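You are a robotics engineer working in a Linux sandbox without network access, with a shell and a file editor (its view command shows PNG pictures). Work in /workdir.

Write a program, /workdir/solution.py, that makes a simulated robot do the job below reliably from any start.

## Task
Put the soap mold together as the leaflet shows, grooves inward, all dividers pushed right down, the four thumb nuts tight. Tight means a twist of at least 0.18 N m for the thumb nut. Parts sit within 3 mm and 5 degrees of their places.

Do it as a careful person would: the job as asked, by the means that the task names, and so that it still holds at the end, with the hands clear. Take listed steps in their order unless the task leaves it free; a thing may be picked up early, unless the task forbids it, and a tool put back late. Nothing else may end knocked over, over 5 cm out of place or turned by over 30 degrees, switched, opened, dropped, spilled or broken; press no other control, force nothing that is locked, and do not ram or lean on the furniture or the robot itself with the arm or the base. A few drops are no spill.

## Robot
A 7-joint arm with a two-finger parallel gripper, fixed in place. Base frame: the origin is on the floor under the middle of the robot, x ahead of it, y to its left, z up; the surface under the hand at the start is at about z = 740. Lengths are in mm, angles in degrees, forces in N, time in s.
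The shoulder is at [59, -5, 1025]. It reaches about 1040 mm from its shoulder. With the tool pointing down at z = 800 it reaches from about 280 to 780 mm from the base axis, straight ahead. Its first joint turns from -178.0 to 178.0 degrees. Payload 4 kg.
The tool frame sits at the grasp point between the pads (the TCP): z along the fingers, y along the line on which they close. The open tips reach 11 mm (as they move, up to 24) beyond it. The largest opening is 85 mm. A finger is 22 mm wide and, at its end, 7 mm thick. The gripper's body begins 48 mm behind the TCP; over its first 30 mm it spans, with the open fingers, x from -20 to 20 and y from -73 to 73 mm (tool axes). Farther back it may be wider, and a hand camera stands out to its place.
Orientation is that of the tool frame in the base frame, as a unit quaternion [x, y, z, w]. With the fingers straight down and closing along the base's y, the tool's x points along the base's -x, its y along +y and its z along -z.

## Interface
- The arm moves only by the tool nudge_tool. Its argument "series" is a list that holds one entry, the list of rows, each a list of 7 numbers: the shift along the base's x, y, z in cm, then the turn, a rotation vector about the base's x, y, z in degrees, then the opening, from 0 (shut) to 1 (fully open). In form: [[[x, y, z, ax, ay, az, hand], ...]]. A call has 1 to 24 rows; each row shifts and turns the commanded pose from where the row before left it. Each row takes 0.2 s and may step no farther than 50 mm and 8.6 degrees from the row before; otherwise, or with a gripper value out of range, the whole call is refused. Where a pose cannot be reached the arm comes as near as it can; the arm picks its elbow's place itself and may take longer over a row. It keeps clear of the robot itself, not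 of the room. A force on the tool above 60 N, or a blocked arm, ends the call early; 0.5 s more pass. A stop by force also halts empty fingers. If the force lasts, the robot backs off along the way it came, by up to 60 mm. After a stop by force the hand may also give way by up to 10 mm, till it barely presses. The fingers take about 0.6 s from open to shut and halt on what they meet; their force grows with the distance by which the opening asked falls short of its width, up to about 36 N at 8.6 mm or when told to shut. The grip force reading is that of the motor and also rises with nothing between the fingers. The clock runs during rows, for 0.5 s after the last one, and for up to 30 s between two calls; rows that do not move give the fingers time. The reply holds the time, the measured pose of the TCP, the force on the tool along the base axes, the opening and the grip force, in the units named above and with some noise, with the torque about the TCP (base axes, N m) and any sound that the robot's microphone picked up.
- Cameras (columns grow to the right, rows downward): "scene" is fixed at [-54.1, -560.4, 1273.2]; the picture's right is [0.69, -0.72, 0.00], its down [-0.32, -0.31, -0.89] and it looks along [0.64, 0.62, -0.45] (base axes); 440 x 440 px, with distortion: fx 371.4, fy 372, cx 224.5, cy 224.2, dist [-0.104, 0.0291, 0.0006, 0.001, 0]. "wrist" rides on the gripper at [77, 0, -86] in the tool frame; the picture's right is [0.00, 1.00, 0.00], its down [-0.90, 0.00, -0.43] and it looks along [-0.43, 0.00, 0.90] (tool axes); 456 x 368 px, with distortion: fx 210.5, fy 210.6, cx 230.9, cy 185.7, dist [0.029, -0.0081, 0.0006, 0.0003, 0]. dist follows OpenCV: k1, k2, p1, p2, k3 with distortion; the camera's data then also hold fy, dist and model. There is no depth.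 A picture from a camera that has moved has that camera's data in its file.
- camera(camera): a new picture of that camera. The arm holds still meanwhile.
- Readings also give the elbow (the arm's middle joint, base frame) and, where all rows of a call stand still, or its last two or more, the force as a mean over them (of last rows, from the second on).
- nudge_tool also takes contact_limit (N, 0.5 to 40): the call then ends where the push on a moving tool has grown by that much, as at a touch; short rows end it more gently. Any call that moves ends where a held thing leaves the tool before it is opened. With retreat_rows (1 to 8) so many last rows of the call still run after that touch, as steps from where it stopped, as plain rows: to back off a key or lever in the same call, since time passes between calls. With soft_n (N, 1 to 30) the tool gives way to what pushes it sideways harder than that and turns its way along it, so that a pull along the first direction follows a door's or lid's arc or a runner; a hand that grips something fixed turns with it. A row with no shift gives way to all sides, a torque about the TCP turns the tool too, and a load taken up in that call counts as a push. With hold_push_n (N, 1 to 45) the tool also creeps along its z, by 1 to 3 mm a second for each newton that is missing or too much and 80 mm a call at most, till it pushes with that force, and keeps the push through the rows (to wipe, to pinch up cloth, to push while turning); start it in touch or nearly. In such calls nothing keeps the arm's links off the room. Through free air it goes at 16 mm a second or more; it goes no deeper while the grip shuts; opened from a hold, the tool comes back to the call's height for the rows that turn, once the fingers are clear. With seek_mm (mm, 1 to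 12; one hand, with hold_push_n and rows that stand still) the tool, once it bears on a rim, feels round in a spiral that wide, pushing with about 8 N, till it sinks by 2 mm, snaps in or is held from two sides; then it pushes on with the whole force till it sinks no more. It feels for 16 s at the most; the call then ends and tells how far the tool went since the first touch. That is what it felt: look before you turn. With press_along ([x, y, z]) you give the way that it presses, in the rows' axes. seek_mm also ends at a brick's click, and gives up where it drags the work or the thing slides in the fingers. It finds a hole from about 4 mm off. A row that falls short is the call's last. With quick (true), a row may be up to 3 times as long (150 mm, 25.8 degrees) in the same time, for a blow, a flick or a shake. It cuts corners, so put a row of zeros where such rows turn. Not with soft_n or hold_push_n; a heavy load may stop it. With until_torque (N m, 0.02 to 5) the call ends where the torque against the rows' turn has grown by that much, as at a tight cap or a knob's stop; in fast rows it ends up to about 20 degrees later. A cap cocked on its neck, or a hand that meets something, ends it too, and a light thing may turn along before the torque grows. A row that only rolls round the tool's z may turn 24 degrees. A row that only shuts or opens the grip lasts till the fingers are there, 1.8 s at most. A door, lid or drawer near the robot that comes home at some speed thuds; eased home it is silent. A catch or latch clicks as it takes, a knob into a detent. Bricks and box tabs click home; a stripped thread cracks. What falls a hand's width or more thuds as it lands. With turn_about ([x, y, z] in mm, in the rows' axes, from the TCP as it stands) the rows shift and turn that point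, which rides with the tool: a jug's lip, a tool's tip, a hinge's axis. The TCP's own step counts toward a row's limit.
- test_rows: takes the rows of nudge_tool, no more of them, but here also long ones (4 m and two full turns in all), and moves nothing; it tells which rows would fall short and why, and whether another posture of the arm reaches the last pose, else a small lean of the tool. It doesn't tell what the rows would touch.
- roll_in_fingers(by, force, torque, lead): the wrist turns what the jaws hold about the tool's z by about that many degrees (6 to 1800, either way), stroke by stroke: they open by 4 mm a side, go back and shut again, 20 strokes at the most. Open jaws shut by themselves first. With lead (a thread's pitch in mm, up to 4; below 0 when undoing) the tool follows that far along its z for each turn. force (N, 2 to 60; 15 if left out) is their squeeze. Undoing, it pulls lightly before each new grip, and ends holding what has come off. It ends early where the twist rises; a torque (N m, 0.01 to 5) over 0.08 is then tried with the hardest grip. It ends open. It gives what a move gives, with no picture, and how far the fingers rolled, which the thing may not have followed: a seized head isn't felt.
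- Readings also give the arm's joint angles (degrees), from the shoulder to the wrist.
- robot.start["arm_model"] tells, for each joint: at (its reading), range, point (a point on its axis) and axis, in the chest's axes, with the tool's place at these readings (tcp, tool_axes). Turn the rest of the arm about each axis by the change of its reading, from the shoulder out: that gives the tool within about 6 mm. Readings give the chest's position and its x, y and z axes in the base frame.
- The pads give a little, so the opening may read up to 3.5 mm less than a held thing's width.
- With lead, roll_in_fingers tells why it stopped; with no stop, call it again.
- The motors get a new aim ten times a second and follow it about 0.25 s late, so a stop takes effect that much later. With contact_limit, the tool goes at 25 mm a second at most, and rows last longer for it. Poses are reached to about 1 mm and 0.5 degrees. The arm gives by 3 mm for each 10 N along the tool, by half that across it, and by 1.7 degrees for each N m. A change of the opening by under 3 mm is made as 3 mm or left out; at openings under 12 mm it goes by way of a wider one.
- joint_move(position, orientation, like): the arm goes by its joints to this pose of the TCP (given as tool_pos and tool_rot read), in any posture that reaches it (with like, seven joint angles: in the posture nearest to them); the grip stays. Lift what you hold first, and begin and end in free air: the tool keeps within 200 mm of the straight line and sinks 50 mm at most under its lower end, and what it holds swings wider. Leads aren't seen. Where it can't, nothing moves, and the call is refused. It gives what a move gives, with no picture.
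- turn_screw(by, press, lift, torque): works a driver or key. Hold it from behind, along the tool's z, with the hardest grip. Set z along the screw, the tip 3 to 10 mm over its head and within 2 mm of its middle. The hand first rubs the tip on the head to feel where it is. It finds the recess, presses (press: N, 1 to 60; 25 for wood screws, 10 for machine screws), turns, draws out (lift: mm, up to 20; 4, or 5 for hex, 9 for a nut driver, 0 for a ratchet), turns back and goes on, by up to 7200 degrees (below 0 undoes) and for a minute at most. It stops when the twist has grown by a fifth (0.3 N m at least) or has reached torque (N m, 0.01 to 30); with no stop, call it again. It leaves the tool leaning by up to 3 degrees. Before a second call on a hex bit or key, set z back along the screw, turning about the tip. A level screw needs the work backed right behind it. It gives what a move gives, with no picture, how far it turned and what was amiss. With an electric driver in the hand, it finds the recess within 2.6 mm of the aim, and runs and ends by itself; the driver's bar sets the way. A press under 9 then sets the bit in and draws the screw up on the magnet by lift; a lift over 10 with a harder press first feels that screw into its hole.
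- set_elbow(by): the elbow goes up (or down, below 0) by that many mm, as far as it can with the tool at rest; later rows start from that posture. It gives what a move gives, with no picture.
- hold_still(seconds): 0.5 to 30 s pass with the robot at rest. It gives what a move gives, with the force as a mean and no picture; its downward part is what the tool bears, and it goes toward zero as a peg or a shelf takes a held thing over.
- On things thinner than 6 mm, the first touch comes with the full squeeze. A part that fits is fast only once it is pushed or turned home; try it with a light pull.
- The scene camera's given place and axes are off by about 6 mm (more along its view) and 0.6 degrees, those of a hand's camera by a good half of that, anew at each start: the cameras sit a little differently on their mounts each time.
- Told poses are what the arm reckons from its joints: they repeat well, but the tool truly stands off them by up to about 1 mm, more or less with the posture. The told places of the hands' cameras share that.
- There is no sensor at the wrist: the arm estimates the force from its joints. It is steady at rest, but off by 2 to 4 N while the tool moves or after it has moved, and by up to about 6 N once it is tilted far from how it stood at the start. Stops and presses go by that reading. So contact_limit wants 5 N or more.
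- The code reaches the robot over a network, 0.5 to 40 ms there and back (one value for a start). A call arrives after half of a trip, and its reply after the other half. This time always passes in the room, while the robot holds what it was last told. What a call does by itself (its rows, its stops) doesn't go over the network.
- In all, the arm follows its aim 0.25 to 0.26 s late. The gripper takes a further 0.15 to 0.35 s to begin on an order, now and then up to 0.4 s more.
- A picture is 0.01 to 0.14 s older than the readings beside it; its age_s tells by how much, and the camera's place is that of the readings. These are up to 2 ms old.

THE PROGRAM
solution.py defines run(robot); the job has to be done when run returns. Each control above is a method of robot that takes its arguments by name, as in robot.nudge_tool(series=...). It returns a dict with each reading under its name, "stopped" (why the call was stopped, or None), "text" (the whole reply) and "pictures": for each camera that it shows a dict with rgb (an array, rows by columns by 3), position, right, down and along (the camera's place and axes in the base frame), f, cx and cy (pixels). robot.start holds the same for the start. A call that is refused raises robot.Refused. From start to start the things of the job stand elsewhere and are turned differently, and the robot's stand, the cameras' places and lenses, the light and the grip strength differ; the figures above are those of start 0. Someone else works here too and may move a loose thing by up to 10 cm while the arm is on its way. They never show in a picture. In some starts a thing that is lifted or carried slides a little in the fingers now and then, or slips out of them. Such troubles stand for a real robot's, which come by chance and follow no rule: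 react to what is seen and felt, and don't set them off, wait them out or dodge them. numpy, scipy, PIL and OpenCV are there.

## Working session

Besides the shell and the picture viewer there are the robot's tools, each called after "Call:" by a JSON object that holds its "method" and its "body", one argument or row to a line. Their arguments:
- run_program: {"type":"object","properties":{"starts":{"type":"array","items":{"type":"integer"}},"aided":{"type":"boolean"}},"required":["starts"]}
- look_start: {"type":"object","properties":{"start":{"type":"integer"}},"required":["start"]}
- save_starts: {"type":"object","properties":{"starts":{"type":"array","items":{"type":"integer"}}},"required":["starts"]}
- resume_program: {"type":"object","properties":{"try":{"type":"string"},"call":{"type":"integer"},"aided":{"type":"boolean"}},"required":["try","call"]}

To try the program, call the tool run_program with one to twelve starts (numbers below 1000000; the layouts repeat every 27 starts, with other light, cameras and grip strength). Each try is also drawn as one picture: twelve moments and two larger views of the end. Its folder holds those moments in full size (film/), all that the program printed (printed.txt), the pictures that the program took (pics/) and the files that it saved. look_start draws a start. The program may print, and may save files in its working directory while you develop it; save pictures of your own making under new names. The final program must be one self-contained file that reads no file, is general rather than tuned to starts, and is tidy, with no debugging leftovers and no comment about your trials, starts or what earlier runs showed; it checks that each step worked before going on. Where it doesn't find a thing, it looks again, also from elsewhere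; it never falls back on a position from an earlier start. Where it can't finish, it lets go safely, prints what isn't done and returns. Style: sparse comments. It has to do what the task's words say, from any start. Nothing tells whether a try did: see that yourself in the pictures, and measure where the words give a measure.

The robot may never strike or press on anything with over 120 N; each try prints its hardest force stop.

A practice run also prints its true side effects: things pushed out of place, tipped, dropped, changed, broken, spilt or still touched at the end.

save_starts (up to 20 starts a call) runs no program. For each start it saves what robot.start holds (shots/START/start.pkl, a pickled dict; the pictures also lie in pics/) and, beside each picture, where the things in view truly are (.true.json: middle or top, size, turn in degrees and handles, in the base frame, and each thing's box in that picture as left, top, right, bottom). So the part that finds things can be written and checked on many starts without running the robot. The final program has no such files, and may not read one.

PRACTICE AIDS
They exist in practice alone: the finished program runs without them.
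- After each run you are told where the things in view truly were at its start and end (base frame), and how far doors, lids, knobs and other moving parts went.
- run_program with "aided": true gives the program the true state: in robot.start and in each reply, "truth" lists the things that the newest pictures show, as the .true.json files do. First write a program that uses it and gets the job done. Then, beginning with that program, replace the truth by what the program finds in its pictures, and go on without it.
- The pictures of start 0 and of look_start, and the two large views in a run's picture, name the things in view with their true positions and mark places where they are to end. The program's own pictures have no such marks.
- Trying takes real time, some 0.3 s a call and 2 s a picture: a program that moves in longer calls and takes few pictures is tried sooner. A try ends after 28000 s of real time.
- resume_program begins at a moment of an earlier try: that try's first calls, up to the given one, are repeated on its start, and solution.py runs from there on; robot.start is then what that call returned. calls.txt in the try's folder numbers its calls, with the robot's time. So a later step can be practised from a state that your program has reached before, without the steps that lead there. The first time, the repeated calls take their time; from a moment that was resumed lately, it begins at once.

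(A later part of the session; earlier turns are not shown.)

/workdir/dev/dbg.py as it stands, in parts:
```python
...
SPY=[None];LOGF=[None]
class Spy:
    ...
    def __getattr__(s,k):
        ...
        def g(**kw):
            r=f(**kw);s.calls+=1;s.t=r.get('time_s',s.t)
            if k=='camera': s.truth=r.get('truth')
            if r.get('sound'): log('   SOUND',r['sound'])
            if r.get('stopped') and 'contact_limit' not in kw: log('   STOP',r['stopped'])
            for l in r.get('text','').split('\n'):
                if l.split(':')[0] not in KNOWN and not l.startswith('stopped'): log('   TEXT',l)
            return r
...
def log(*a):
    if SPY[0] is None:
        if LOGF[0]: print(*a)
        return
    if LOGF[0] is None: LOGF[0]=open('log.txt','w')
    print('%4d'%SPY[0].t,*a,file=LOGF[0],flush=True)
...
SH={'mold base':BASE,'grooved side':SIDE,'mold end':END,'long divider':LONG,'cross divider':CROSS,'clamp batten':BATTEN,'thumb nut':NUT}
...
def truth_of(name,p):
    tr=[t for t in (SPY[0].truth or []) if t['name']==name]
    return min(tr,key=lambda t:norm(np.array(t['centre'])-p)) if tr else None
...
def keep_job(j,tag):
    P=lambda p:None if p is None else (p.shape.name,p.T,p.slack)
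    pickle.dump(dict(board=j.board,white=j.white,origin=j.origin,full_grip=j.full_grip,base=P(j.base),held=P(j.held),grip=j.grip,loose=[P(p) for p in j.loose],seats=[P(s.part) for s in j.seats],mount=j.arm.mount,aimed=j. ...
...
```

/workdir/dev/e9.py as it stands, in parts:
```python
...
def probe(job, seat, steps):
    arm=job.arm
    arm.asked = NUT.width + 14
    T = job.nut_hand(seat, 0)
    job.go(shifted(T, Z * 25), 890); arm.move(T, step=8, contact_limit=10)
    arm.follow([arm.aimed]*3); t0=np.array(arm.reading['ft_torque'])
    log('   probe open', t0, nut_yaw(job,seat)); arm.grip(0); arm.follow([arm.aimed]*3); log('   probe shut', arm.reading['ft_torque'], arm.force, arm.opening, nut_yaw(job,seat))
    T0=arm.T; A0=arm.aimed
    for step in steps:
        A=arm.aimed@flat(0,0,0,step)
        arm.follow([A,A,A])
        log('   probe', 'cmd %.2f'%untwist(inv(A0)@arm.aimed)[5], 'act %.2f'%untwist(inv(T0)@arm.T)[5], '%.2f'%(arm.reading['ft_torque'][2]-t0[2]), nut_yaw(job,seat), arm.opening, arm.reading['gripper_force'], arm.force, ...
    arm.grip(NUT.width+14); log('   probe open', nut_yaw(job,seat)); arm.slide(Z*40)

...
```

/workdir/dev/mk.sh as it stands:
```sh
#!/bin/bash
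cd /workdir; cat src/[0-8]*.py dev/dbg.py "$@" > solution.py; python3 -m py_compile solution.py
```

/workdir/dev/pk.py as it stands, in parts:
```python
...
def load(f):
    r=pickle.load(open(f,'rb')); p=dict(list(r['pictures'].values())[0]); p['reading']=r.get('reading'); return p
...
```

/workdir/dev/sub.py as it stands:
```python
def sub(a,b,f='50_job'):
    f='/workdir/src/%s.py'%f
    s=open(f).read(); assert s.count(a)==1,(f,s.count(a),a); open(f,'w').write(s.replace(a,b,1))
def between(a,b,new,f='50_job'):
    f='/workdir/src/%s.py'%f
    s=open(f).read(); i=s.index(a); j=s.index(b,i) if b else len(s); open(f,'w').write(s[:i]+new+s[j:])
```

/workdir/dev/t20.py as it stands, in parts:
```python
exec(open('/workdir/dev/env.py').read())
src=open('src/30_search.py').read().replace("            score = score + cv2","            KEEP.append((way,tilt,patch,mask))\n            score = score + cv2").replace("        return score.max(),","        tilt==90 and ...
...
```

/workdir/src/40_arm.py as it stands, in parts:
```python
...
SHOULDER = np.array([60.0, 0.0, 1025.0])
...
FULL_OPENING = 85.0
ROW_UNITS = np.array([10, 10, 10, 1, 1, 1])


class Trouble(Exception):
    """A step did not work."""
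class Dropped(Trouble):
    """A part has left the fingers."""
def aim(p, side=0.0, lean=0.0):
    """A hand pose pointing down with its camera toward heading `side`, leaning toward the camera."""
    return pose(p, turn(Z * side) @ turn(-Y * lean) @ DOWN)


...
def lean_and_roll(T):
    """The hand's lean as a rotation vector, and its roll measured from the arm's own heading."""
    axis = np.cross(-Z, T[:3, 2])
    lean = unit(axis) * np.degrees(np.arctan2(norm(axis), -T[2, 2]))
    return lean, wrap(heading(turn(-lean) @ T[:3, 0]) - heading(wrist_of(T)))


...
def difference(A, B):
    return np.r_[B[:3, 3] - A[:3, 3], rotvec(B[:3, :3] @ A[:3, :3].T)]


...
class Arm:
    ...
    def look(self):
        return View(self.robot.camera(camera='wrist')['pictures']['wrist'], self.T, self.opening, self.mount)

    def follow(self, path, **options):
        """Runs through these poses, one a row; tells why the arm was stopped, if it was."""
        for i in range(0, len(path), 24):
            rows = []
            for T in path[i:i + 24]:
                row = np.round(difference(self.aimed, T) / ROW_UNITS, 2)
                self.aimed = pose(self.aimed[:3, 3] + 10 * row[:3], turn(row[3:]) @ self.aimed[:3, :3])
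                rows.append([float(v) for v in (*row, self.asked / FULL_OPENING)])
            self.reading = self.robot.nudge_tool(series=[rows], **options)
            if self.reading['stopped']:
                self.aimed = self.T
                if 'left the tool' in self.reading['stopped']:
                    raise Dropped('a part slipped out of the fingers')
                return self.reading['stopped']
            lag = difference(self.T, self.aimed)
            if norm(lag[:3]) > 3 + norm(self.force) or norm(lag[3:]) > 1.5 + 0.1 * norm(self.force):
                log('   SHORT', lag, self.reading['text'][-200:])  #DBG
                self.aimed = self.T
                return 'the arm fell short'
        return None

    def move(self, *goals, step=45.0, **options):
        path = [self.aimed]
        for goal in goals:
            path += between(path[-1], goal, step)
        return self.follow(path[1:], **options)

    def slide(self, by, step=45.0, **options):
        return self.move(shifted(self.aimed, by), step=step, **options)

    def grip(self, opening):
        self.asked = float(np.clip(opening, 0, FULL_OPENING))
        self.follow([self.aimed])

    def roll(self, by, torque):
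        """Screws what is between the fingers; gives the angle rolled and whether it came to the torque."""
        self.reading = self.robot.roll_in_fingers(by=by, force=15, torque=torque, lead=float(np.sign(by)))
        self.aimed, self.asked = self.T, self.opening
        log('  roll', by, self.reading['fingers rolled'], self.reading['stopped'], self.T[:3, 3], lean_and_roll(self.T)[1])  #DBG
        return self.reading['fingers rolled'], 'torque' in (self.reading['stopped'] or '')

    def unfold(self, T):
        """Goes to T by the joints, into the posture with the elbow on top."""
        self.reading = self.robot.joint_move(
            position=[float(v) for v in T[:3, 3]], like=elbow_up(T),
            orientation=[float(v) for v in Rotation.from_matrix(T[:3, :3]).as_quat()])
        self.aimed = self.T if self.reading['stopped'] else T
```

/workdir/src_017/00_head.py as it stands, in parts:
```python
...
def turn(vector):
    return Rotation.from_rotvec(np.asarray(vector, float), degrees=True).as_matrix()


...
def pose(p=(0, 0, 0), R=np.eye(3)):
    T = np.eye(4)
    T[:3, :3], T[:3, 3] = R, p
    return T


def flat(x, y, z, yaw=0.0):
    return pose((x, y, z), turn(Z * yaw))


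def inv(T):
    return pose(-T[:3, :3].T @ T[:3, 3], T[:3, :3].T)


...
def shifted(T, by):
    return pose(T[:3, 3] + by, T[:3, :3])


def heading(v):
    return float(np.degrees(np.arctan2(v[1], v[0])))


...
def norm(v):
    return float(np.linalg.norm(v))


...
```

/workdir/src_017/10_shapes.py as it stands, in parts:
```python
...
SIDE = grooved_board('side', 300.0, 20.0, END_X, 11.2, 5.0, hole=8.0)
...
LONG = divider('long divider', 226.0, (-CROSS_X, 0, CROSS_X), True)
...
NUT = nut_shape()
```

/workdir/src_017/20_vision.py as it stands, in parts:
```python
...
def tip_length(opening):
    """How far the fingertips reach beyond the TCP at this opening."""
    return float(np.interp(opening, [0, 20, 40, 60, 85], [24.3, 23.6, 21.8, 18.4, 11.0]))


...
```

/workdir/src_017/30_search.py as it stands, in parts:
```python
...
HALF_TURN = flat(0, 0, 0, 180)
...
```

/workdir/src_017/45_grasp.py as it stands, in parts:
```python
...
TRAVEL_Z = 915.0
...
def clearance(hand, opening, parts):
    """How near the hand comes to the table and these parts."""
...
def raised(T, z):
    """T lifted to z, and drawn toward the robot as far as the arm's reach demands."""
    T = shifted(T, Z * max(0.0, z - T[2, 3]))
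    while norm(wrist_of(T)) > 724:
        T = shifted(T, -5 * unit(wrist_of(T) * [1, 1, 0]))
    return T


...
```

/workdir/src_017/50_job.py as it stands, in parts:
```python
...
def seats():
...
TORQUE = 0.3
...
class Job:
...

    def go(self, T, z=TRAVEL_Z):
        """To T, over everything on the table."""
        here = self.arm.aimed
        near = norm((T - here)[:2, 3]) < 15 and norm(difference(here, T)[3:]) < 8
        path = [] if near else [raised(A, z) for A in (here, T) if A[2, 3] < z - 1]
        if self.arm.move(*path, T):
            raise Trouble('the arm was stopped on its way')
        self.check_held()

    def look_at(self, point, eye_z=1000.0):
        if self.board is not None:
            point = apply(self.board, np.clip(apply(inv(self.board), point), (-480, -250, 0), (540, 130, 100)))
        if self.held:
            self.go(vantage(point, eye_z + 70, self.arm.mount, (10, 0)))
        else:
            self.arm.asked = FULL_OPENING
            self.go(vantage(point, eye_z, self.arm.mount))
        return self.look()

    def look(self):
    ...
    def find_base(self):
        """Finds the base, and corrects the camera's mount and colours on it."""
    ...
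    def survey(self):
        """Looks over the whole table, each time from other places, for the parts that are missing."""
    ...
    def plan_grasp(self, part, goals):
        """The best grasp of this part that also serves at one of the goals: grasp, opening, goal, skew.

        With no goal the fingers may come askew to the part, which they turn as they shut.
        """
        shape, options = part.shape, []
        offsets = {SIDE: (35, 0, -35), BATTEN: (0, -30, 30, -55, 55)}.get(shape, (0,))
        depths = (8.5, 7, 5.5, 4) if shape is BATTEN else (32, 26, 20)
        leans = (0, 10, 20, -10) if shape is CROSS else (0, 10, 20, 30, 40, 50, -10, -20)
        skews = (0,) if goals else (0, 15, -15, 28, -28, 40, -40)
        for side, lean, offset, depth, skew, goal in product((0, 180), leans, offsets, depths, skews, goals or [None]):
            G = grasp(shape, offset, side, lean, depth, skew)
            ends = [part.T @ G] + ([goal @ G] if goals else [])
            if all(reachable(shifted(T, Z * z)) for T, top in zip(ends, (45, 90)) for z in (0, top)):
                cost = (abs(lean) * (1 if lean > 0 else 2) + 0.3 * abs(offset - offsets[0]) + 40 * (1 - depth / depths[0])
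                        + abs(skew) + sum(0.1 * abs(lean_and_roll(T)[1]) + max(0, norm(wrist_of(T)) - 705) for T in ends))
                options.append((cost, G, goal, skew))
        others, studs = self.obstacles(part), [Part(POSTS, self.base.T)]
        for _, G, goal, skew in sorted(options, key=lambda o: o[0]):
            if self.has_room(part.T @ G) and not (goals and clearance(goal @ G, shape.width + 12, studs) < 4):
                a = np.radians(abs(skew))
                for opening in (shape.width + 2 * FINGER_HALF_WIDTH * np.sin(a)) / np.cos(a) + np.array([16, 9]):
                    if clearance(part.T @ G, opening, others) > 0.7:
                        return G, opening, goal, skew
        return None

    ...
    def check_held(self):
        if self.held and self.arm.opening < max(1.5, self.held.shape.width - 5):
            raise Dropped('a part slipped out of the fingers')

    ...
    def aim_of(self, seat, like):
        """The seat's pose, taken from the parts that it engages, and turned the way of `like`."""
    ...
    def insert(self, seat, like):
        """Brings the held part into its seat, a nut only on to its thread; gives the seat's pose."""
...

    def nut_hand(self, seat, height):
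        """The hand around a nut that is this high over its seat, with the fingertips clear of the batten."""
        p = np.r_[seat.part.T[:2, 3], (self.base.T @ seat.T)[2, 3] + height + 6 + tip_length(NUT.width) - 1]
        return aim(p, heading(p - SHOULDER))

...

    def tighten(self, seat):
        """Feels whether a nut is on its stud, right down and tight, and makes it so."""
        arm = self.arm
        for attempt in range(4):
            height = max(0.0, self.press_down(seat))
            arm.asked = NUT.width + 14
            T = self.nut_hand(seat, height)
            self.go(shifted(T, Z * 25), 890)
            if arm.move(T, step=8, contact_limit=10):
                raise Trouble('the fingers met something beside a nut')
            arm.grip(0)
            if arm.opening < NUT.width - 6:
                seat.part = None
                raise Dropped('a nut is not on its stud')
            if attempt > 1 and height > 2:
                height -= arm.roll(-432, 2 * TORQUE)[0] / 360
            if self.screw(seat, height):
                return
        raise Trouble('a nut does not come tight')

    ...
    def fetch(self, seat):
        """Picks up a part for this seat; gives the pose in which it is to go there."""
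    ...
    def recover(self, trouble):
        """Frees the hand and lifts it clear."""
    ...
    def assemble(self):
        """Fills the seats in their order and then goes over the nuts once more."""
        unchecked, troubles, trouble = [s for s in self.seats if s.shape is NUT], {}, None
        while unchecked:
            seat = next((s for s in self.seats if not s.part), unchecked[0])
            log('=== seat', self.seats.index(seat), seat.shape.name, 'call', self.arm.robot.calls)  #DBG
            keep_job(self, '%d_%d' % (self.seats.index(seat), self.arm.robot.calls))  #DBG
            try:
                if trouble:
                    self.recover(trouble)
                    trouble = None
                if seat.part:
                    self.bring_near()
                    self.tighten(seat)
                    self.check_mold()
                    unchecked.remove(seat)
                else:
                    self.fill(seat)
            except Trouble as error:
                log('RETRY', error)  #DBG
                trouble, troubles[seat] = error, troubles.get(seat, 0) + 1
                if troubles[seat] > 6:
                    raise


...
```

```bash
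cd /workdir
python3 - <<'E'
import sys;sys.path.insert(0,'/workdir/dev')
from sub import *
between('''            self.reading = self.robot.nudge_tool(series=[rows], **options)''','''    def move(self''','''            self.reading = self.robot.nudge_tool(series=[rows], **options)
            stop = self.reading['stopped'] or ('out of reach' in self.reading['text'] and OUT_OF_REACH)
            if stop:
                self.aimed = self.T
                if 'left the tool' in stop:
                    raise Dropped('a part slipped out of the fingers')
                return stop
        return None

''','40_arm')
sub('''ROW_UNITS = np.array([10, 10, 10, 1, 1, 1])
''','''ROW_UNITS = np.array([10, 10, 10, 1, 1, 1])
OUT_OF_REACH = 'the arm fell short'
''','40_arm')
between('''    def roll(self''','''    def unfold''','''    def spin(self, by):
        """Turns the hand on the spot, to the left as seen from above."""
        start = self.aimed
        return self.follow([start @ flat(0, 0, 0, -a) for a in np.linspace(0, by, int(abs(by) / 8) + 2)[1:]])

    def roll(self, by, torque):
        """Screws what is between the fingers and unwinds the wrist; gives the angle rolled and why it stopped."""
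        self.reading = self.robot.roll_in_fingers(by=by, force=15, torque=torque, lead=float(np.sign(by)))
        self.aimed, self.asked = self.T, self.opening
        rolled, stop, wrist = (self.reading[key] for key in ('fingers rolled', 'stopped', 'joint angles'))
        log('  roll', by, rolled, stop, self.T[:3, 3], lean_and_roll(self.T)[1], wrist)  #DBG
        self.spin(np.clip(wrist[6], -100, 100) - wrist[6])
        return rolled, stop

''','40_arm')
between('''    def go(self''','''    def look_at''','''    def go(self, T, z=TRAVEL_Z):
        """To T, over everything on the table."""
        arm, here = self.arm, self.arm.aimed
        near = norm((T - here)[:2, 3]) < 15 and norm(difference(here, T)[3:]) < 8
        stop = arm.move(*([] if near else [raised(A, z) for A in (here, T) if A[2, 3] < z - 1]), T)
        if stop == OUT_OF_REACH:
            arm.move(raised(arm.aimed, z + 60))
            arm.unfold(raised(T, z + 60))
            stop = arm.move(T)
        if not stop and norm((arm.T - T)[:3, 3]) > 3:
            log('   LAG', difference(arm.T, T))  #DBG
            arm.follow([T] * 3)
            arm.aimed = arm.T
            stop = arm.move(T)
        if stop:
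            raise Trouble('the arm was stopped on its way')
        self.check_held()

''')
sub('''                    if clearance(part.T @ G, opening, others) > 0.7:
''','''                    if all(clearance(part.T @ G, o, others) > 0.7 for o in np.linspace(opening, shape.width, 3)):
''')
between('''    def nut_hand(self''','''    def tighten''','''    def nut_hand(self, seat, height, roll=0.0):
        """The hand around a nut that is this high over its seat, with the fingertips clear of the batten."""
        p = np.r_[seat.part.T[:2, 3], (self.base.T @ seat.T)[2, 3] + height + 6 + tip_length(NUT.width) - 1]
        return aim(p, heading(p - SHOULDER) + roll)

    def cinch(self, seat, height):
        """Turns a nut on with the hardest grip; tells whether it became so tight that the pads slipped.

        The fingers part as they climb a corner of the nut, which takes about twice the twist asked for.
        """
        arm, openings, slipped = self.arm, [], 0
        arm.move(self.nut_hand(seat, height, 75))
        arm.grip(0)
        if arm.opening < NUT.width - 6:
            seat.part = None
            raise Dropped('a nut is not on its stud')
        while len(openings) < 30 and slipped < 7 and not arm.spin(-5):
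            openings.append(arm.opening)
            slipped += bool(slipped or arm.opening > min(openings) + 1.15)
        log('  cinch', slipped, openings, 'yaw', self.look() and truth_of('thumb nut', seat.part.T[:3, 3]))  #DBG
        arm.grip(NUT.width + 10)
        return slipped == 7

    def screw(self, seat, height, loose=True):
        """Runs the nut between the fingers down from this height; tells whether it came tight at the bottom."""
        arm, tight = self.arm, False
        for _ in range(8):
            if loose:
                rolled, stop = arm.roll(720, TORQUE)
                height -= rolled / 360
                loose = not stop and height > 0.05
                arm.slide(Z * (self.nut_hand(seat, max(0.0, height)) - arm.aimed)[2, 3])
            else:
                tight = self.cinch(seat, max(0.0, height))
                if tight or height < -2:
                    break
                height, loose = height - 0.4, True
        log('  screwed', height, tight)  #DBG
        arm.move(raised(arm.aimed, arm.aimed[2, 3] + 40), step=20)
        return tight and height < 1.5

''')
between('''            arm.grip(0)
            if arm.opening < NUT.width - 6:
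                seat.part = None
                raise Dropped('a nut is not on its stud')
            if attempt > 1''','''        raise Trouble('a nut does not come tight')''','''            if attempt > 1 and height > 2:
                height -= arm.roll(-432, 2 * TORQUE)[0] / 360
            if self.screw(seat, height, attempt > 1):
                return
''')
sub('''            log('=== seat', self.seats.index(seat), seat.shape.name, 'call', self.arm.robot.calls)  #DBG''','''            log('=== seat', self.seats.index(seat), seat.shape.name, 'call', self.arm.robot.calls, self.arm.reading['joint angles'])  #DBG''')
E
sed -i "s/'taken',\"joints/'taken','stops so far',\"joints/; s/if l.split(':')\[0\] not in KNOWN/if l.split(':')[0].strip() not in KNOWN/" dev/dbg.py; grep -n "KNOWN=" dev/dbg.py | cut -c1-400
cat > dev/e10.py <<'E'

import random
def drop_test(job,seat,rng):
    arm=job.arm
    parts=[p for p in job.loose if p.shape is seat.shape]
    like=job.fetch(seat)
    # back down to 15 mm over the pick, then carry on as usual and open on the way
    arm.slide(-Z*25,step=15)
    goal=job.aim_of(seat,like) if seat.shape is SIDE or job.seats[3].part and seat.shape is LONG else job.base.T@seat.T
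    T=shifted(goal,Z*100)@inv(job.grip)
    if abs(lean_and_roll(T)[1])>150: T=shifted(goal@HALF_TURN,Z*100)@inv(job.grip)
    path=[arm.aimed]
    for g in (shifted(arm.aimed,Z*25),raised(arm.aimed,TRAVEL_Z),raised(T,TRAVEL_Z)): path+=between(path[-1],g,45)
    path=path[1:24];k=rng.randint(0,min(len(path)-2,10))
    rows=[]
    for i,T in enumerate(path[:k+3]):
        row=np.round(difference(arm.aimed,T)/ROW_UNITS,2)
        arm.aimed=pose(arm.aimed[:3,3]+10*row[:3],turn(row[3:])@arm.aimed[:3,:3])
        rows.append([float(v) for v in (*row,(seat.shape.width+9)/85 if i>=k else 0)])
    arm.reading=arm.robot.nudge_tool(series=[rows]);arm.asked=seat.shape.width+9
    if arm.reading['stopped']: arm.aimed=arm.T
    at=(arm.T@job.grip)[:3,3];job.held=None
    arm.move(raised(arm.aimed,TRAVEL_Z))
    n0=SPY[0].n
    for d in ((0,-60),(50,0),(0,60),(-50,0)): job.look_at(np.r_[at[:2]+d,770],1030)
    log('DROP',seat.shape.name,k,at,n0+1,[ (t['centre'],t['yaw'],t['tilt']) for t in SPY[0].truth if SH.get(t['name']) is seat.shape])
    keep_job(job,'drop%d'%(n0+1))

def run(robot):
    robot=Spy(robot); job=Job(robot)
    rng=random.Random(int(sum(robot.start['tool_pos'])*10))
    job.find_base(); job.survey()
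    mode=MODES[min(MODES,key=lambda k:norm(np.array(k)-robot.start['tool_pos']))]
    def attempt(f,*a):
        for _ in range(2):
            try: return f(*a)
            except Trouble as e:
                log('TROUBLE',e)
                try: job.recover(e)
                except Trouble as e: log('TROUBLE',e)
    if mode=='nuts':
        for i in (0,1,9,10,11,12): attempt(job.fill,job.seats[i])
        for i in (11,12): attempt(job.tighten,job.seats[i])
    elif mode=='dividers':
        for i in range(4): attempt(job.fill,job.seats[i])
        for i in range(4,9): attempt(drop_test,job,job.seats[i],rng)
    else:
        for i in range(9): attempt(drop_test,job,job.seats[i],rng)
    print('end')
E
python3 - <<'E' > /tmp/modes.py
import pickle
m={4:'nuts',10:'nuts',14:'nuts',3:'dividers',5:'dividers',6:'dividers',8:'dividers',9:'all',11:'all',12:'all',15:'all',17:'all'}
print('\nMODES=',{tuple(pickle.load(open('shots/%d/start.pkl'%k,'rb'))['tool_pos']):v for k,v in m.items()})
E
cat /tmp/modes.py; dev/mk.sh /tmp/modes.py dev/e10.py
```

```text
5:KNOWN={'time_s','tool_pos','tool_rot','contact_force','mean force','ft_torque','grip_width','gripper_force','joint angles','elbow','chest position','chest axes','fingers rolled','strokes','stopped','sound','','taken','stops so far',"joints allow a turn about the tool's z of"}

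MODES= {(382.9, 307.0, 1058.1): 'nuts', (448.7, -99.7, 1067.6): 'nuts', (441.4, -127.5, 1048.5): 'nuts', (498.4, 89.6, 1013.9): 'dividers', (466.7, 277.9, 1038.9): 'dividers', (362.5, 315.4, 1053.2): 'dividers', (393.4, -225.3, 1099.5): 'dividers', (435.8, -54.6, 1052.0): 'all', (501.6, -209.2, 1034.0): 'all', (499.0, -215.9, 1023.9): 'all', (354.2, 293.4, 1040.9): 'all', (306.4, 342.7, 1077.9): 'all'}
```

Call:
{"method": "run_program", "body": {
  "starts": [4,10,14,3,5,6,8,9,11,12,15,17],
  "aided": true
}}

```text
start 4: the program ran to its end; ended at 840 s after 397 calls; force stops 0; side effects: none; picture: runs/019_start4/film.png
truly, at the start (base frame, mm): mold base middle [551.0, 180.0, 793.0], turned 95.0 degrees; grooved side middle [515.0, 396.0, 771.0], turned -180.0 degrees; mold end middle [515.0, 506.0, 771.0], turned -180.0 degrees; long divider middle [515.0, -4.0, 771.0], turned 0.0 degrees; clamp batten middle [505.0, 666.0, 745.0], turned 89.0 degrees; grooved side middle [515.0, 451.0, 771.0], turned 0.0 degrees; mold end middle [515.0, 551.0, 771.0], turned 0.0 degrees; long divider middle [515.0, -42.0, 771.0], turned 0.0 degrees; clamp batten middle [549.0, -284.0, 745.0], turned 87.0 degrees; cross divider middle [515.0, -80.0, 771.0], turned 0.0 degrees; cross divider middle [515.0, -118.0, 771.0], turned 0.0 degrees; cross divider middle [515.0, -156.0, 771.0], turned 0.0 degrees; thumb nut middle [401.0, 331.0, 756.0], turned 29.0 degrees; thumb nut middle [390.0, 231.0, 756.0], turned -90.0 degrees; thumb nut middle [338.0, 161.0, 752.0], turned 173.0 degrees; thumb nut middle [374.0, 111.0, 756.0], turned 88.0 degrees
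truly, at the end (base frame, mm): mold base middle [550.0, 179.0, 793.0], turned 94.0 degrees; grooved side middle [641.0, 186.0, 789.0], turned 94.0 degrees; mold end middle [515.0, 506.0, 771.0], turned 180.0 degrees; long divider middle [515.0, -4.0, 771.0], turned 0.0 degrees; clamp batten middle [542.0, 307.0, 817.0], turned 94.0 degrees; grooved side middle [458.0, 172.0, 789.0], turned -86.0 degrees; mold end middle [515.0, 551.0, 771.0], turned 0.0 degrees; long divider middle [515.0, -42.0, 771.0], turned 0.0 degrees; clamp batten middle [559.0, 50.0, 817.0], turned 94.0 degrees; cross divider middle [515.0, -80.0, 771.0], turned 0.0 degrees; cross divider middle [515.0, -118.0, 771.0], turned 0.0 degrees; cross divider middle [515.0, -156.0, 771.0], turned 0.0 degrees; thumb nut middle [449.0, 302.0, 829.0], turned 27.0 degrees; thumb nut middle [390.0, 231.0, 756.0], turned -90.0 degrees; thumb nut middle [337.0, 161.0, 752.0], turned 173.0 degrees; thumb nut middle [651.0, 57.0, 829.0], turned 50.0 degrees
end

start 10: the program ran to its end; ended at 1022 s after 480 calls; force stops 0; side effects: none; picture: runs/019_start10/film.png
truly, at the start (base frame, mm): mold base middle [704.0, 110.0, 793.0], turned -92.0 degrees; grooved side middle [675.0, 311.0, 771.0], turned 178.0 degrees; mold end middle [679.0, 421.0, 771.0], turned 178.0 degrees; long divider middle [663.0, -89.0, 771.0], turned -2.0 degrees; clamp batten middle [677.0, 572.0, 752.0], turned -51.0 degrees; grooved side middle [677.0, 366.0, 771.0], turned -2.0 degrees; mold end middle [680.0, 466.0, 771.0], turned -2.0 degrees; long divider middle [662.0, -127.0, 771.0], turned -2.0 degrees; clamp batten middle [666.0, -379.0, 751.0], turned -135.0 degrees; cross divider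 middle [661.0, -165.0, 771.0], turned -2.0 degrees; cross divider middle [660.0, -203.0, 771.0], turned -2.0 degrees; cross divider middle [659.0, -241.0, 771.0], turned -2.0 degrees; thumb nut middle [487.0, 224.0, 753.0], turned 92.0 degrees; thumb nut middle [530.0, 136.0, 756.0], turned -54.0 degrees; thumb nut middle [518.0, 61.0, 756.0], turned -98.0 degrees; thumb nut middle [541.0, 10.0, 756.0], turned -92.0 degrees
truly, at the end (base frame, mm): mold base middle [624.0, 115.0, 793.0], turned -91.0 degrees; grooved side middle [531.0, 117.0, 789.0], turned -91.0 degrees; mold end middle [679.0, 421.0, 771.0], turned 178.0 degrees; long divider middle [664.0, -89.0, 771.0], turned -2.0 degrees; clamp batten middle [628.0, 245.0, 817.0], turned -91.0 degrees; grooved side middle [716.0, 112.0, 789.0], turned 89.0 degrees; mold end middle [680.0, 466.0, 771.0], turned -2.0 degrees; long divider middle [662.0, -127.0, 771.0], turned -2.0 degrees; clamp batten middle [620.0, -14.0, 817.0], turned -91.0 degrees; cross divider middle [661.0, -165.0, 771.0], turned -2.0 degrees; cross divider middle [660.0, -203.0, 771.0], turned -2.0 degrees; cross divider middle [659.0, -241.0, 771.0], turned -2.0 degrees; thumb nut middle [535.0, 246.0, 829.0], turned 108.0 degrees; thumb nut middle [541.0, 436.0, 756.0], turned -55.0 degrees; thumb nut middle [713.0, -16.0, 829.0], turned -137.0 degrees; thumb nut middle [528.0, -244.0, 756.0], turned -99.0 degrees
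end

start 14: the program ran to its end; ended at 836 s after 379 calls; force stops 0; side effects: none; picture: runs/019_start14/film.png
truly, at the start (base frame, mm): mold base middle [600.0, 46.0, 793.0], turned -90.0 degrees; grooved side middle [537.0, 512.0, 762.0], turned 3.0 degrees; mold end middle [565.0, 356.0, 771.0], turned 180.0 degrees; long divider middle [565.0, -154.0, 771.0], turned 0.0 degrees; clamp batten middle [565.0, 458.0, 754.0], turned -90.0 degrees; grooved side middle [565.0, 301.0, 771.0], turned 0.0 degrees; mold end middle [565.0, 401.0, 771.0], turned 0.0 degrees; long divider middle [565.0, -192.0, 771.0], turned 0.0 degrees; clamp batten middle [628.0, -446.0, 745.0], turned -101.0 degrees; cross divider middle [565.0, -230.0, 771.0], turned 0.0 degrees; cross divider middle [565.0, -268.0, 771.0], turned 0.0 degrees; cross divider middle [565.0, -306.0, 771.0], turned 0.0 degrees; thumb nut middle [462.0, 248.0, 756.0], turned -157.0 degrees; thumb nut middle [380.0, 116.0, 753.0], turned -80.0 degrees; thumb nut middle [412.0, 35.0, 756.0], turned -82.0 degrees; thumb nut middle [421.0, -49.0, 756.0], turned -160.0 degrees
truly, at the end (base frame, mm): mold base middle [601.0, 46.0, 793.0], turned -90.0 degrees; grooved side middle [694.0, 47.0, 789.0], turned 90.0 degrees; mold end middle [565.0, 356.0, 771.0], turned 180.0 degrees; long divider middle [565.0, -154.0, 771.0], turned 0.0 degrees; clamp batten middle [601.0, 175.0, 817.0], turned -90.0 degrees; grooved side middle [510.0, 46.0, 789.0], turned -90.0 degrees; mold end middle [565.0, 401.0, 771.0], turned 0.0 degrees; long divider middle [565.0, -192.0, 771.0], turned 0.0 degrees; clamp batten middle [602.0, -83.0, 817.0], turned -90.0 degrees; cross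 divider middle [565.0, -230.0, 771.0], turned 0.0 degrees; cross divider middle [565.0, -268.0, 771.0], turned 0.0 degrees; cross divider middle [565.0, -306.0, 771.0], turned 0.0 degrees; thumb nut middle [510.0, 175.0, 829.0], turned -174.0 degrees; thumb nut middle [380.0, 116.0, 753.0], turned -80.0 degrees; thumb nut middle [412.0, 35.0, 756.0], turned -82.0 degrees; thumb nut middle [693.0, -83.0, 829.0], turned 154.0 degrees
end

start 3: the program ran to its end; ended at 453 s after 332 calls; force stops 0; side effects: none; picture: runs/019_start3/film.png
truly, at the start (base frame, mm): mold base middle [655.0, 132.0, 793.0], turned -92.0 degrees; grooved side middle [626.0, 333.0, 771.0], turned 178.0 degrees; mold end middle [629.0, 443.0, 771.0], turned 178.0 degrees; long divider middle [614.0, -67.0, 771.0], turned -2.0 degrees; clamp batten middle [611.0, 621.0, 745.0], turned -90.0 degrees; grooved side middle [628.0, 388.0, 771.0], turned -2.0 degrees; mold end middle [631.0, 488.0, 771.0], turned -2.0 degrees; long divider middle [613.0, -105.0, 771.0], turned -2.0 degrees; clamp batten middle [607.0, -279.0, 754.0], turned -92.0 degrees; cross divider middle [611.0, -143.0, 771.0], turned -2.0 degrees; cross divider middle [610.0, -181.0, 771.0], turned -2.0 degrees; cross divider middle [609.0, -219.0, 771.0], turned -2.0 degrees; thumb nut middle [528.0, 254.0, 756.0], turned -175.0 degrees; thumb nut middle [463.0, 205.0, 756.0], turned 62.0 degrees; thumb nut middle [474.0, 147.0, 756.0], turned -97.0 degrees; thumb nut middle [492.0, 32.0, 756.0], turned -92.0 degrees
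truly, at the end (base frame, mm): mold base middle [618.0, 132.0, 793.0], turned -91.0 degrees; grooved side middle [525.0, 133.0, 789.0], turned -91.0 degrees; mold end middle [619.0, 247.0, 789.0], turned 179.0 degrees; long divider middle [612.0, -32.0, 768.0], turned -1.0 degrees; clamp batten middle [611.0, 621.0, 745.0], turned -90.0 degrees; grooved side middle [709.0, 130.0, 789.0], turned 89.0 degrees; mold end middle [614.0, 16.0, 789.0], turned -1.0 degrees; long divider middle [575.0, -64.0, 765.0], turned -2.0 degrees; clamp batten middle [607.0, -279.0, 754.0], turned -92.0 degrees; cross divider middle [612.0, -144.0, 771.0], turned -2.0 degrees; cross divider middle [613.0, -180.0, 771.0], turned -2.0 degrees; cross divider middle [601.0, -83.0, 769.0], turned 3.0 degrees; thumb nut middle [486.0, 327.0, 756.0], turned -136.0 degrees; thumb nut middle [463.0, 204.0, 756.0], turned 62.0 degrees; thumb nut middle [474.0, 147.0, 756.0], turned -97.0 degrees; thumb nut middle [471.0, -154.0, 756.0], turned -94.0 degrees
end

start 5: the program ran to its end; ended at 1198 s after 769 calls; force stops 0; side effects: none; picture: runs/019_start5/film.png
truly, at the start (base frame, mm): mold base middle [600.0, 96.0, 793.0], turned -90.0 degrees; grooved side middle [565.0, 296.0, 771.0], turned 180.0 degrees; mold end middle [565.0, 406.0, 771.0], turned 180.0 degrees; long divider middle [565.0, -104.0, 771.0], turned 0.0 degrees; clamp batten middle [587.0, 569.0, 750.0], turned 80.0 degrees; grooved side middle [642.0, 348.0, 771.0], turned 5.0 degrees; mold end middle [565.0, 451.0, 771.0], turned 0.0 degrees; long divider middle [565.0, -142.0, 771.0], turned 0.0 degrees; clamp batten middle [496.0, -333.0, 754.0], turned -84.0 degrees; cross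 divider middle [565.0, -180.0, 771.0], turned 0.0 degrees; cross divider middle [565.0, -218.0, 771.0], turned 0.0 degrees; cross divider middle [565.0, -256.0, 771.0], turned 0.0 degrees; thumb nut middle [438.0, 250.0, 756.0], turned -143.0 degrees; thumb nut middle [379.0, 178.0, 747.0], turned -30.0 degrees; thumb nut middle [386.0, 52.0, 752.0], turned -116.0 degrees; thumb nut middle [385.0, 1.0, 750.0], turned 166.0 degrees
truly, at the end (base frame, mm): mold base middle [585.0, 91.0, 793.0], turned -90.0 degrees; grooved side middle [492.0, 91.0, 789.0], turned 90.0 degrees; mold end middle [567.0, 406.0, 771.0], turned -180.0 degrees; long divider middle [564.0, -105.0, 772.0], turned 0.0 degrees; clamp batten middle [588.0, 572.0, 745.0], turned 80.0 degrees; grooved side middle [678.0, 92.0, 789.0], turned 90.0 degrees; mold end middle [564.0, 451.0, 771.0], turned 0.0 degrees; long divider middle [566.0, -24.0, 784.0], turned 56.0 degrees; clamp batten middle [496.0, -333.0, 754.0], turned -84.0 degrees; cross divider middle [585.0, -11.0, 791.0], turned -14.0 degrees; cross divider middle [562.0, -222.0, 780.0], turned 2.0 degrees; cross divider middle [585.0, 67.0, 774.0], turned 9.0 degrees; thumb nut middle [438.0, 250.0, 756.0], turned -143.0 degrees; thumb nut middle [379.0, 178.0, 747.0], turned -30.0 degrees; thumb nut middle [384.0, 52.0, 750.0], turned -114.0 degrees; thumb nut middle [384.0, 1.0, 749.0], turned 165.0 degrees
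end

start 6: the program ran to its end; ended at 777 s after 559 calls; force stops 0; side effects: none; picture: runs/019_start6/film.png
truly, at the start (base frame, mm): mold base middle [659.0, 193.0, 793.0], turned -90.0 degrees; grooved side middle [623.0, 393.0, 771.0], turned -180.0 degrees; mold end middle [623.0, 503.0, 771.0], turned -180.0 degrees; long divider middle [624.0, -7.0, 771.0], turned 0.0 degrees; clamp batten middle [534.0, 643.0, 753.0], turned 115.0 degrees; grooved side middle [623.0, 448.0, 771.0], turned 0.0 degrees; mold end middle [623.0, 548.0, 771.0], turned 0.0 degrees; long divider middle [624.0, -45.0, 771.0], turned 0.0 degrees; clamp batten middle [664.0, -306.0, 750.0], turned 127.0 degrees; cross divider middle [624.0, -83.0, 771.0], turned 0.0 degrees; cross divider middle [624.0, -121.0, 771.0], turned 0.0 degrees; cross divider middle [624.0, -159.0, 771.0], turned 0.0 degrees; thumb nut middle [466.0, 259.0, 756.0], turned 75.0 degrees; thumb nut middle [481.0, 202.0, 756.0], turned -17.0 degrees; thumb nut middle [465.0, 139.0, 756.0], turned -105.0 degrees; thumb nut middle [525.0, 118.0, 756.0], turned 180.0 degrees
truly, at the end (base frame, mm): mold base middle [598.0, 191.0, 793.0], turned -89.0 degrees; grooved side middle [505.0, 191.0, 789.0], turned -89.0 degrees; mold end middle [595.0, 306.0, 789.0], turned -180.0 degrees; long divider middle [607.0, 31.0, 798.0], turned 20.0 degrees; clamp batten middle [534.0, 644.0, 753.0], turned 115.0 degrees; grooved side middle [691.0, 192.0, 789.0], turned 91.0 degrees; mold end middle [599.0, 77.0, 789.0], turned 0.0 degrees; long divider middle [582.0, 135.0, 805.0], turned 38.0 degrees; clamp batten middle [665.0, -306.0, 750.0], turned 127.0 degrees; cross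 divider middle [597.0, 227.0, 772.0], turned 9.0 degrees; cross divider middle [609.0, 230.0, 780.0], turned -45.0 degrees; cross divider middle [621.0, -158.0, 771.0], turned 0.0 degrees; thumb nut middle [493.0, 395.0, 756.0], turned 74.0 degrees; thumb nut middle [483.0, 514.0, 756.0], turned -18.0 degrees; thumb nut middle [480.0, -156.0, 756.0], turned -107.0 degrees; thumb nut middle [482.0, -86.0, 756.0], turned 180.0 degrees
end

start 8: the program ran to its end; ended at 444 s after 330 calls; force stops 0; side effects: none; picture: runs/019_start8/film.png
truly, at the start (base frame, mm): mold base middle [650.0, 96.0, 793.0], turned -90.0 degrees; grooved side middle [602.0, 300.0, 771.0], turned -4.0 degrees; mold end middle [615.0, 406.0, 771.0], turned 180.0 degrees; long divider middle [615.0, -104.0, 771.0], turned 0.0 degrees; clamp batten middle [615.0, 546.0, 752.0], turned 101.0 degrees; grooved side middle [615.0, 351.0, 771.0], turned 0.0 degrees; mold end middle [615.0, 451.0, 771.0], turned 0.0 degrees; long divider middle [615.0, -142.0, 771.0], turned 0.0 degrees; clamp batten middle [644.0, -398.0, 751.0], turned 139.0 degrees; cross divider middle [615.0, -180.0, 771.0], turned 0.0 degrees; cross divider middle [615.0, -218.0, 771.0], turned 0.0 degrees; cross divider middle [615.0, -256.0, 771.0], turned 0.0 degrees; thumb nut middle [517.0, 249.0, 756.0], turned 30.0 degrees; thumb nut middle [513.0, 186.0, 756.0], turned -118.0 degrees; thumb nut middle [458.0, 47.0, 756.0], turned -157.0 degrees; thumb nut middle [490.0, -9.0, 756.0], turned -90.0 degrees
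truly, at the end (base frame, mm): mold base middle [633.0, 96.0, 793.0], turned -90.0 degrees; grooved side middle [540.0, 96.0, 789.0], turned -90.0 degrees; mold end middle [633.0, 211.0, 789.0], turned 180.0 degrees; long divider middle [591.0, -100.0, 765.0], turned 10.0 degrees; clamp batten middle [615.0, 546.0, 752.0], turned 101.0 degrees; grooved side middle [725.0, 95.0, 789.0], turned 90.0 degrees; mold end middle [632.0, -20.0, 789.0], turned 0.0 degrees; long divider middle [618.0, -141.0, 771.0], turned 0.0 degrees; clamp batten middle [644.0, -398.0, 751.0], turned 139.0 degrees; cross divider middle [630.0, -101.0, 769.0], turned -3.0 degrees; cross divider middle [619.0, -167.0, 765.0], turned 0.0 degrees; cross divider middle [617.0, -208.0, 785.0], turned 0.0 degrees; thumb nut middle [476.0, 257.0, 756.0], turned 22.0 degrees; thumb nut middle [477.0, 187.0, 756.0], turned -112.0 degrees; thumb nut middle [458.0, 47.0, 756.0], turned -157.0 degrees; thumb nut middle [490.0, -9.0, 756.0], turned -90.0 degrees
end

start 9: the program ran to its end; ended at 252 s after 213 calls; force stops 0; side effects: none; picture: runs/019_start9/film.png
truly, at the start (base frame, mm): mold base middle [550.0, 96.0, 793.0], turned -90.0 degrees; grooved side middle [515.0, 296.0, 771.0], turned 180.0 degrees; mold end middle [515.0, 406.0, 771.0], turned 180.0 degrees; long divider middle [515.0, -104.0, 771.0], turned 0.0 degrees; clamp batten middle [566.0, 513.0, 754.0], turned 77.0 degrees; grooved side middle [515.0, 351.0, 771.0], turned 0.0 degrees; mold end middle [515.0, 451.0, 771.0], turned 0.0 degrees; long divider middle [515.0, -142.0, 771.0], turned 0.0 degrees; clamp batten middle [517.0, -390.0, 750.0], turned -124.0 degrees; cross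 divider middle [515.0, -180.0, 771.0], turned 0.0 degrees; cross divider middle [515.0, -218.0, 771.0], turned 0.0 degrees; cross divider middle [515.0, -256.0, 771.0], turned 0.0 degrees; thumb nut middle [347.0, 203.0, 756.0], turned 66.0 degrees; thumb nut middle [335.0, 110.0, 750.0], turned 125.0 degrees; thumb nut middle [333.0, 55.0, 750.0], turned 56.0 degrees; thumb nut middle [407.0, 9.0, 756.0], turned -135.0 degrees
truly, at the end (base frame, mm): mold base middle [550.0, 96.0, 793.0], turned -90.0 degrees; grooved side middle [515.0, 296.0, 771.0], turned 180.0 degrees; mold end middle [516.0, 406.0, 771.0], turned 180.0 degrees; long divider middle [529.0, -22.0, 769.0], turned -26.0 degrees; clamp batten middle [566.0, 513.0, 754.0], turned 77.0 degrees; grooved side middle [588.0, 194.0, 807.0], turned 50.0 degrees; mold end middle [513.0, 451.0, 771.0], turned 0.0 degrees; long divider middle [506.0, -27.0, 773.0], turned 47.0 degrees; clamp batten middle [517.0, -390.0, 750.0], turned -124.0 degrees; cross divider middle [516.0, -179.0, 771.0], turned 0.0 degrees; cross divider middle [514.0, -219.0, 772.0], turned 0.0 degrees; cross divider middle [507.0, -198.0, 777.0], turned 0.0 degrees; thumb nut middle [347.0, 203.0, 756.0], turned 66.0 degrees; thumb nut middle [335.0, 110.0, 750.0], turned 125.0 degrees; thumb nut middle [333.0, 56.0, 749.0], turned 53.0 degrees; thumb nut middle [407.0, 9.0, 756.0], turned -133.0 degrees
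end

start 11: the program ran to its end; ended at 287 s after 244 calls; force stops 0; side effects: none; picture: runs/019_start11/film.png
truly, at the start (base frame, mm): mold base middle [711.0, 102.0, 793.0], turned -89.0 degrees; grooved side middle [672.0, 302.0, 771.0], turned -179.0 degrees; mold end middle [671.0, 412.0, 771.0], turned -179.0 degrees; long divider middle [679.0, -98.0, 771.0], turned 1.0 degrees; clamp batten middle [633.0, 517.0, 754.0], turned -91.0 degrees; grooved side middle [671.0, 357.0, 771.0], turned 1.0 degrees; mold end middle [670.0, 457.0, 771.0], turned 1.0 degrees; long divider middle [680.0, -136.0, 771.0], turned 1.0 degrees; clamp batten middle [654.0, -394.0, 751.0], turned -27.0 degrees; cross divider middle [680.0, -174.0, 771.0], turned 1.0 degrees; cross divider middle [681.0, -212.0, 771.0], turned 1.0 degrees; cross divider middle [682.0, -250.0, 771.0], turned 1.0 degrees; thumb nut middle [518.0, 197.0, 756.0], turned 110.0 degrees; thumb nut middle [550.0, 135.0, 756.0], turned -89.0 degrees; thumb nut middle [482.0, 97.0, 747.0], turned 157.0 degrees; thumb nut middle [537.0, 52.0, 756.0], turned -96.0 degrees
truly, at the end (base frame, mm): mold base middle [711.0, 102.0, 793.0], turned -89.0 degrees; grooved side middle [674.0, 303.0, 771.0], turned -179.0 degrees; mold end middle [699.0, 265.0, 765.0], turned -179.0 degrees; long divider middle [713.0, -4.0, 769.0], turned -28.0 degrees; clamp batten middle [633.0, 517.0, 754.0], turned -91.0 degrees; grooved side middle [682.0, 303.0, 816.0], turned 1.0 degrees; mold end middle [696.0, 181.0, 789.0], turned 1.0 degrees; long divider middle [678.0, -135.0, 772.0], turned 1.0 degrees; clamp batten middle [654.0, -394.0, 751.0], turned -27.0 degrees; cross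 divider middle [681.0, -175.0, 772.0], turned 1.0 degrees; cross divider middle [697.0, 39.0, 772.0], turned 2.0 degrees; cross divider middle [688.0, -83.0, 769.0], turned 4.0 degrees; thumb nut middle [518.0, 197.0, 756.0], turned 110.0 degrees; thumb nut middle [550.0, 135.0, 756.0], turned -89.0 degrees; thumb nut middle [482.0, 97.0, 747.0], turned 157.0 degrees; thumb nut middle [537.0, 52.0, 756.0], turned -96.0 degrees
end

start 12: the program ran to its end; ended at 268 s after 227 calls; force stops 0; side effects: none; picture: runs/019_start12/film.png
truly, at the start (base frame, mm): mold base middle [558.0, 189.0, 793.0], turned -90.0 degrees; grooved side middle [522.0, 389.0, 771.0], turned -180.0 degrees; mold end middle [522.0, 499.0, 771.0], turned -180.0 degrees; long divider middle [523.0, -11.0, 771.0], turned 0.0 degrees; clamp batten middle [437.0, 640.0, 751.0], turned -93.0 degrees; grooved side middle [522.0, 444.0, 771.0], turned 0.0 degrees; mold end middle [522.0, 544.0, 771.0], turned 0.0 degrees; long divider middle [523.0, -49.0, 771.0], turned 0.0 degrees; clamp batten middle [579.0, -233.0, 754.0], turned 89.0 degrees; cross divider middle [524.0, -87.0, 771.0], turned 0.0 degrees; cross divider middle [524.0, -125.0, 771.0], turned 0.0 degrees; cross divider middle [524.0, -163.0, 771.0], turned 0.0 degrees; thumb nut middle [365.0, 265.0, 756.0], turned -29.0 degrees; thumb nut middle [331.0, 208.0, 747.0], turned -156.0 degrees; thumb nut middle [386.0, 143.0, 756.0], turned 99.0 degrees; thumb nut middle [332.0, 136.0, 747.0], turned -7.0 degrees
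truly, at the end (base frame, mm): mold base middle [558.0, 189.0, 793.0], turned -90.0 degrees; grooved side middle [500.0, 382.0, 759.0], turned -170.0 degrees; mold end middle [521.0, 499.0, 771.0], turned -180.0 degrees; long divider middle [553.0, 77.0, 769.0], turned -27.0 degrees; clamp batten middle [437.0, 640.0, 751.0], turned -93.0 degrees; grooved side middle [523.0, 451.0, 759.0], turned 1.0 degrees; mold end middle [523.0, 544.0, 771.0], turned 0.0 degrees; long divider middle [526.0, -50.0, 772.0], turned 0.0 degrees; clamp batten middle [579.0, -233.0, 754.0], turned 89.0 degrees; cross divider middle [539.0, 29.0, 771.0], turned -1.0 degrees; cross divider middle [544.0, 108.0, 773.0], turned 0.0 degrees; cross divider middle [521.0, -163.0, 771.0], turned 0.0 degrees; thumb nut middle [365.0, 265.0, 756.0], turned -29.0 degrees; thumb nut middle [331.0, 208.0, 747.0], turned -156.0 degrees; thumb nut middle [386.0, 143.0, 756.0], turned 99.0 degrees; thumb nut middle [332.0, 136.0, 747.0], turned -7.0 degrees
end

start 15: the program ran to its end; ended at 255 s after 217 calls; force stops 0; side effects: none; picture: runs/019_start15/film.png
truly, at the start (base frame, mm): mold base middle [658.0, 50.0, 793.0], turned -90.0 degrees; grooved side middle [590.0, 252.0, 771.0], turned 7.0 degrees; mold end middle [625.0, 360.0, 771.0], turned 180.0 degrees; long divider middle [621.0, -150.0, 771.0], turned 0.0 degrees; clamp batten middle [592.0, 523.0, 750.0], turned 72.0 degrees; grooved side middle [624.0, 305.0, 771.0], turned 0.0 degrees; mold end middle [625.0, 405.0, 771.0], turned 0.0 degrees; long divider middle [621.0, -188.0, 771.0], turned 0.0 degrees; clamp batten middle [526.0, -358.0, 754.0], turned 99.0 degrees; cross divider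 middle [621.0, -226.0, 771.0], turned 0.0 degrees; cross divider middle [621.0, -264.0, 771.0], turned 0.0 degrees; cross divider middle [620.0, -302.0, 771.0], turned 0.0 degrees; thumb nut middle [431.0, 135.0, 747.0], turned 150.0 degrees; thumb nut middle [475.0, 80.0, 756.0], turned -168.0 degrees; thumb nut middle [523.0, 21.0, 756.0], turned 169.0 degrees; thumb nut middle [487.0, -41.0, 756.0], turned -31.0 degrees
truly, at the end (base frame, mm): mold base middle [658.0, 50.0, 793.0], turned -90.0 degrees; grooved side middle [592.0, 252.0, 771.0], turned 7.0 degrees; mold end middle [625.0, 360.0, 771.0], turned 180.0 degrees; long divider middle [621.0, -151.0, 771.0], turned 0.0 degrees; clamp batten middle [591.0, 523.0, 750.0], turned 72.0 degrees; mold end middle [626.0, 405.0, 771.0], turned 0.0 degrees; long divider middle [615.0, -87.0, 769.0], turned 21.0 degrees; clamp batten middle [526.0, -358.0, 754.0], turned 99.0 degrees; cross divider middle [627.0, -187.0, 771.0], turned 0.0 degrees; cross divider middle [622.0, -276.0, 765.0], turned 0.0 degrees; cross divider middle [621.0, -301.0, 771.0], turned 0.0 degrees; thumb nut middle [431.0, 135.0, 747.0], turned 150.0 degrees; thumb nut middle [475.0, 80.0, 756.0], turned -168.0 degrees; thumb nut middle [523.0, 21.0, 756.0], turned 169.0 degrees; thumb nut middle [487.0, -41.0, 756.0], turned -31.0 degrees; mold board middle [623.0, 50.0, 751.0], turned -90.0 degrees
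end

start 17: the program ran to its end; ended at 248 s after 213 calls; force stops 0; side effects: none; picture: runs/019_start17/film.png
truly, at the start (base frame, mm): mold base middle [600.0, 146.0, 793.0], turned -90.0 degrees; grooved side middle [565.0, 346.0, 771.0], turned 180.0 degrees; mold end middle [565.0, 456.0, 771.0], turned 180.0 degrees; long divider middle [565.0, -54.0, 771.0], turned 0.0 degrees; clamp batten middle [498.0, 622.0, 745.0], turned -98.0 degrees; grooved side middle [565.0, 401.0, 771.0], turned 0.0 degrees; mold end middle [565.0, 501.0, 771.0], turned 0.0 degrees; long divider middle [565.0, -92.0, 771.0], turned 0.0 degrees; clamp batten middle [593.0, -329.0, 752.0], turned 147.0 degrees; cross divider middle [565.0, -130.0, 771.0], turned 0.0 degrees; cross divider middle [565.0, -168.0, 771.0], turned 0.0 degrees; cross divider middle [565.0, -206.0, 771.0], turned 0.0 degrees; thumb nut middle [418.0, 290.0, 756.0], turned -133.0 degrees; thumb nut middle [385.0, 184.0, 750.0], turned -116.0 degrees; thumb nut middle [414.0, 117.0, 756.0], turned -159.0 degrees; thumb nut middle [458.0, 47.0, 756.0], turned 35.0 degrees
truly, at the end (base frame, mm): mold base middle [600.0, 146.0, 793.0], turned -90.0 degrees; grooved side middle [566.0, 346.0, 771.0], turned 180.0 degrees; mold end middle [566.0, 456.0, 771.0], turned 180.0 degrees; long divider middle [562.0, -54.0, 771.0], turned 0.0 degrees; clamp batten middle [498.0, 622.0, 745.0], turned -98.0 degrees; grooved side middle [626.0, 259.0, 806.0], turned 45.0 degrees; mold end middle [527.0, 249.0, 772.0], turned 30.0 degrees; long divider middle [564.0, -92.0, 771.0], turned 0.0 degrees; clamp batten middle [593.0, -329.0, 752.0], turned 147.0 degrees; cross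 divider middle [573.0, 128.0, 769.0], turned 11.0 degrees; cross divider middle [563.0, -168.0, 771.0], turned 0.0 degrees; cross divider middle [561.0, -207.0, 771.0], turned 0.0 degrees; thumb nut middle [418.0, 290.0, 756.0], turned -133.0 degrees; thumb nut middle [385.0, 184.0, 750.0], turned -116.0 degrees; thumb nut middle [414.0, 117.0, 756.0], turned -159.0 degrees; thumb nut middle [458.0, 47.0, 756.0], turned 35.0 degrees
end
```

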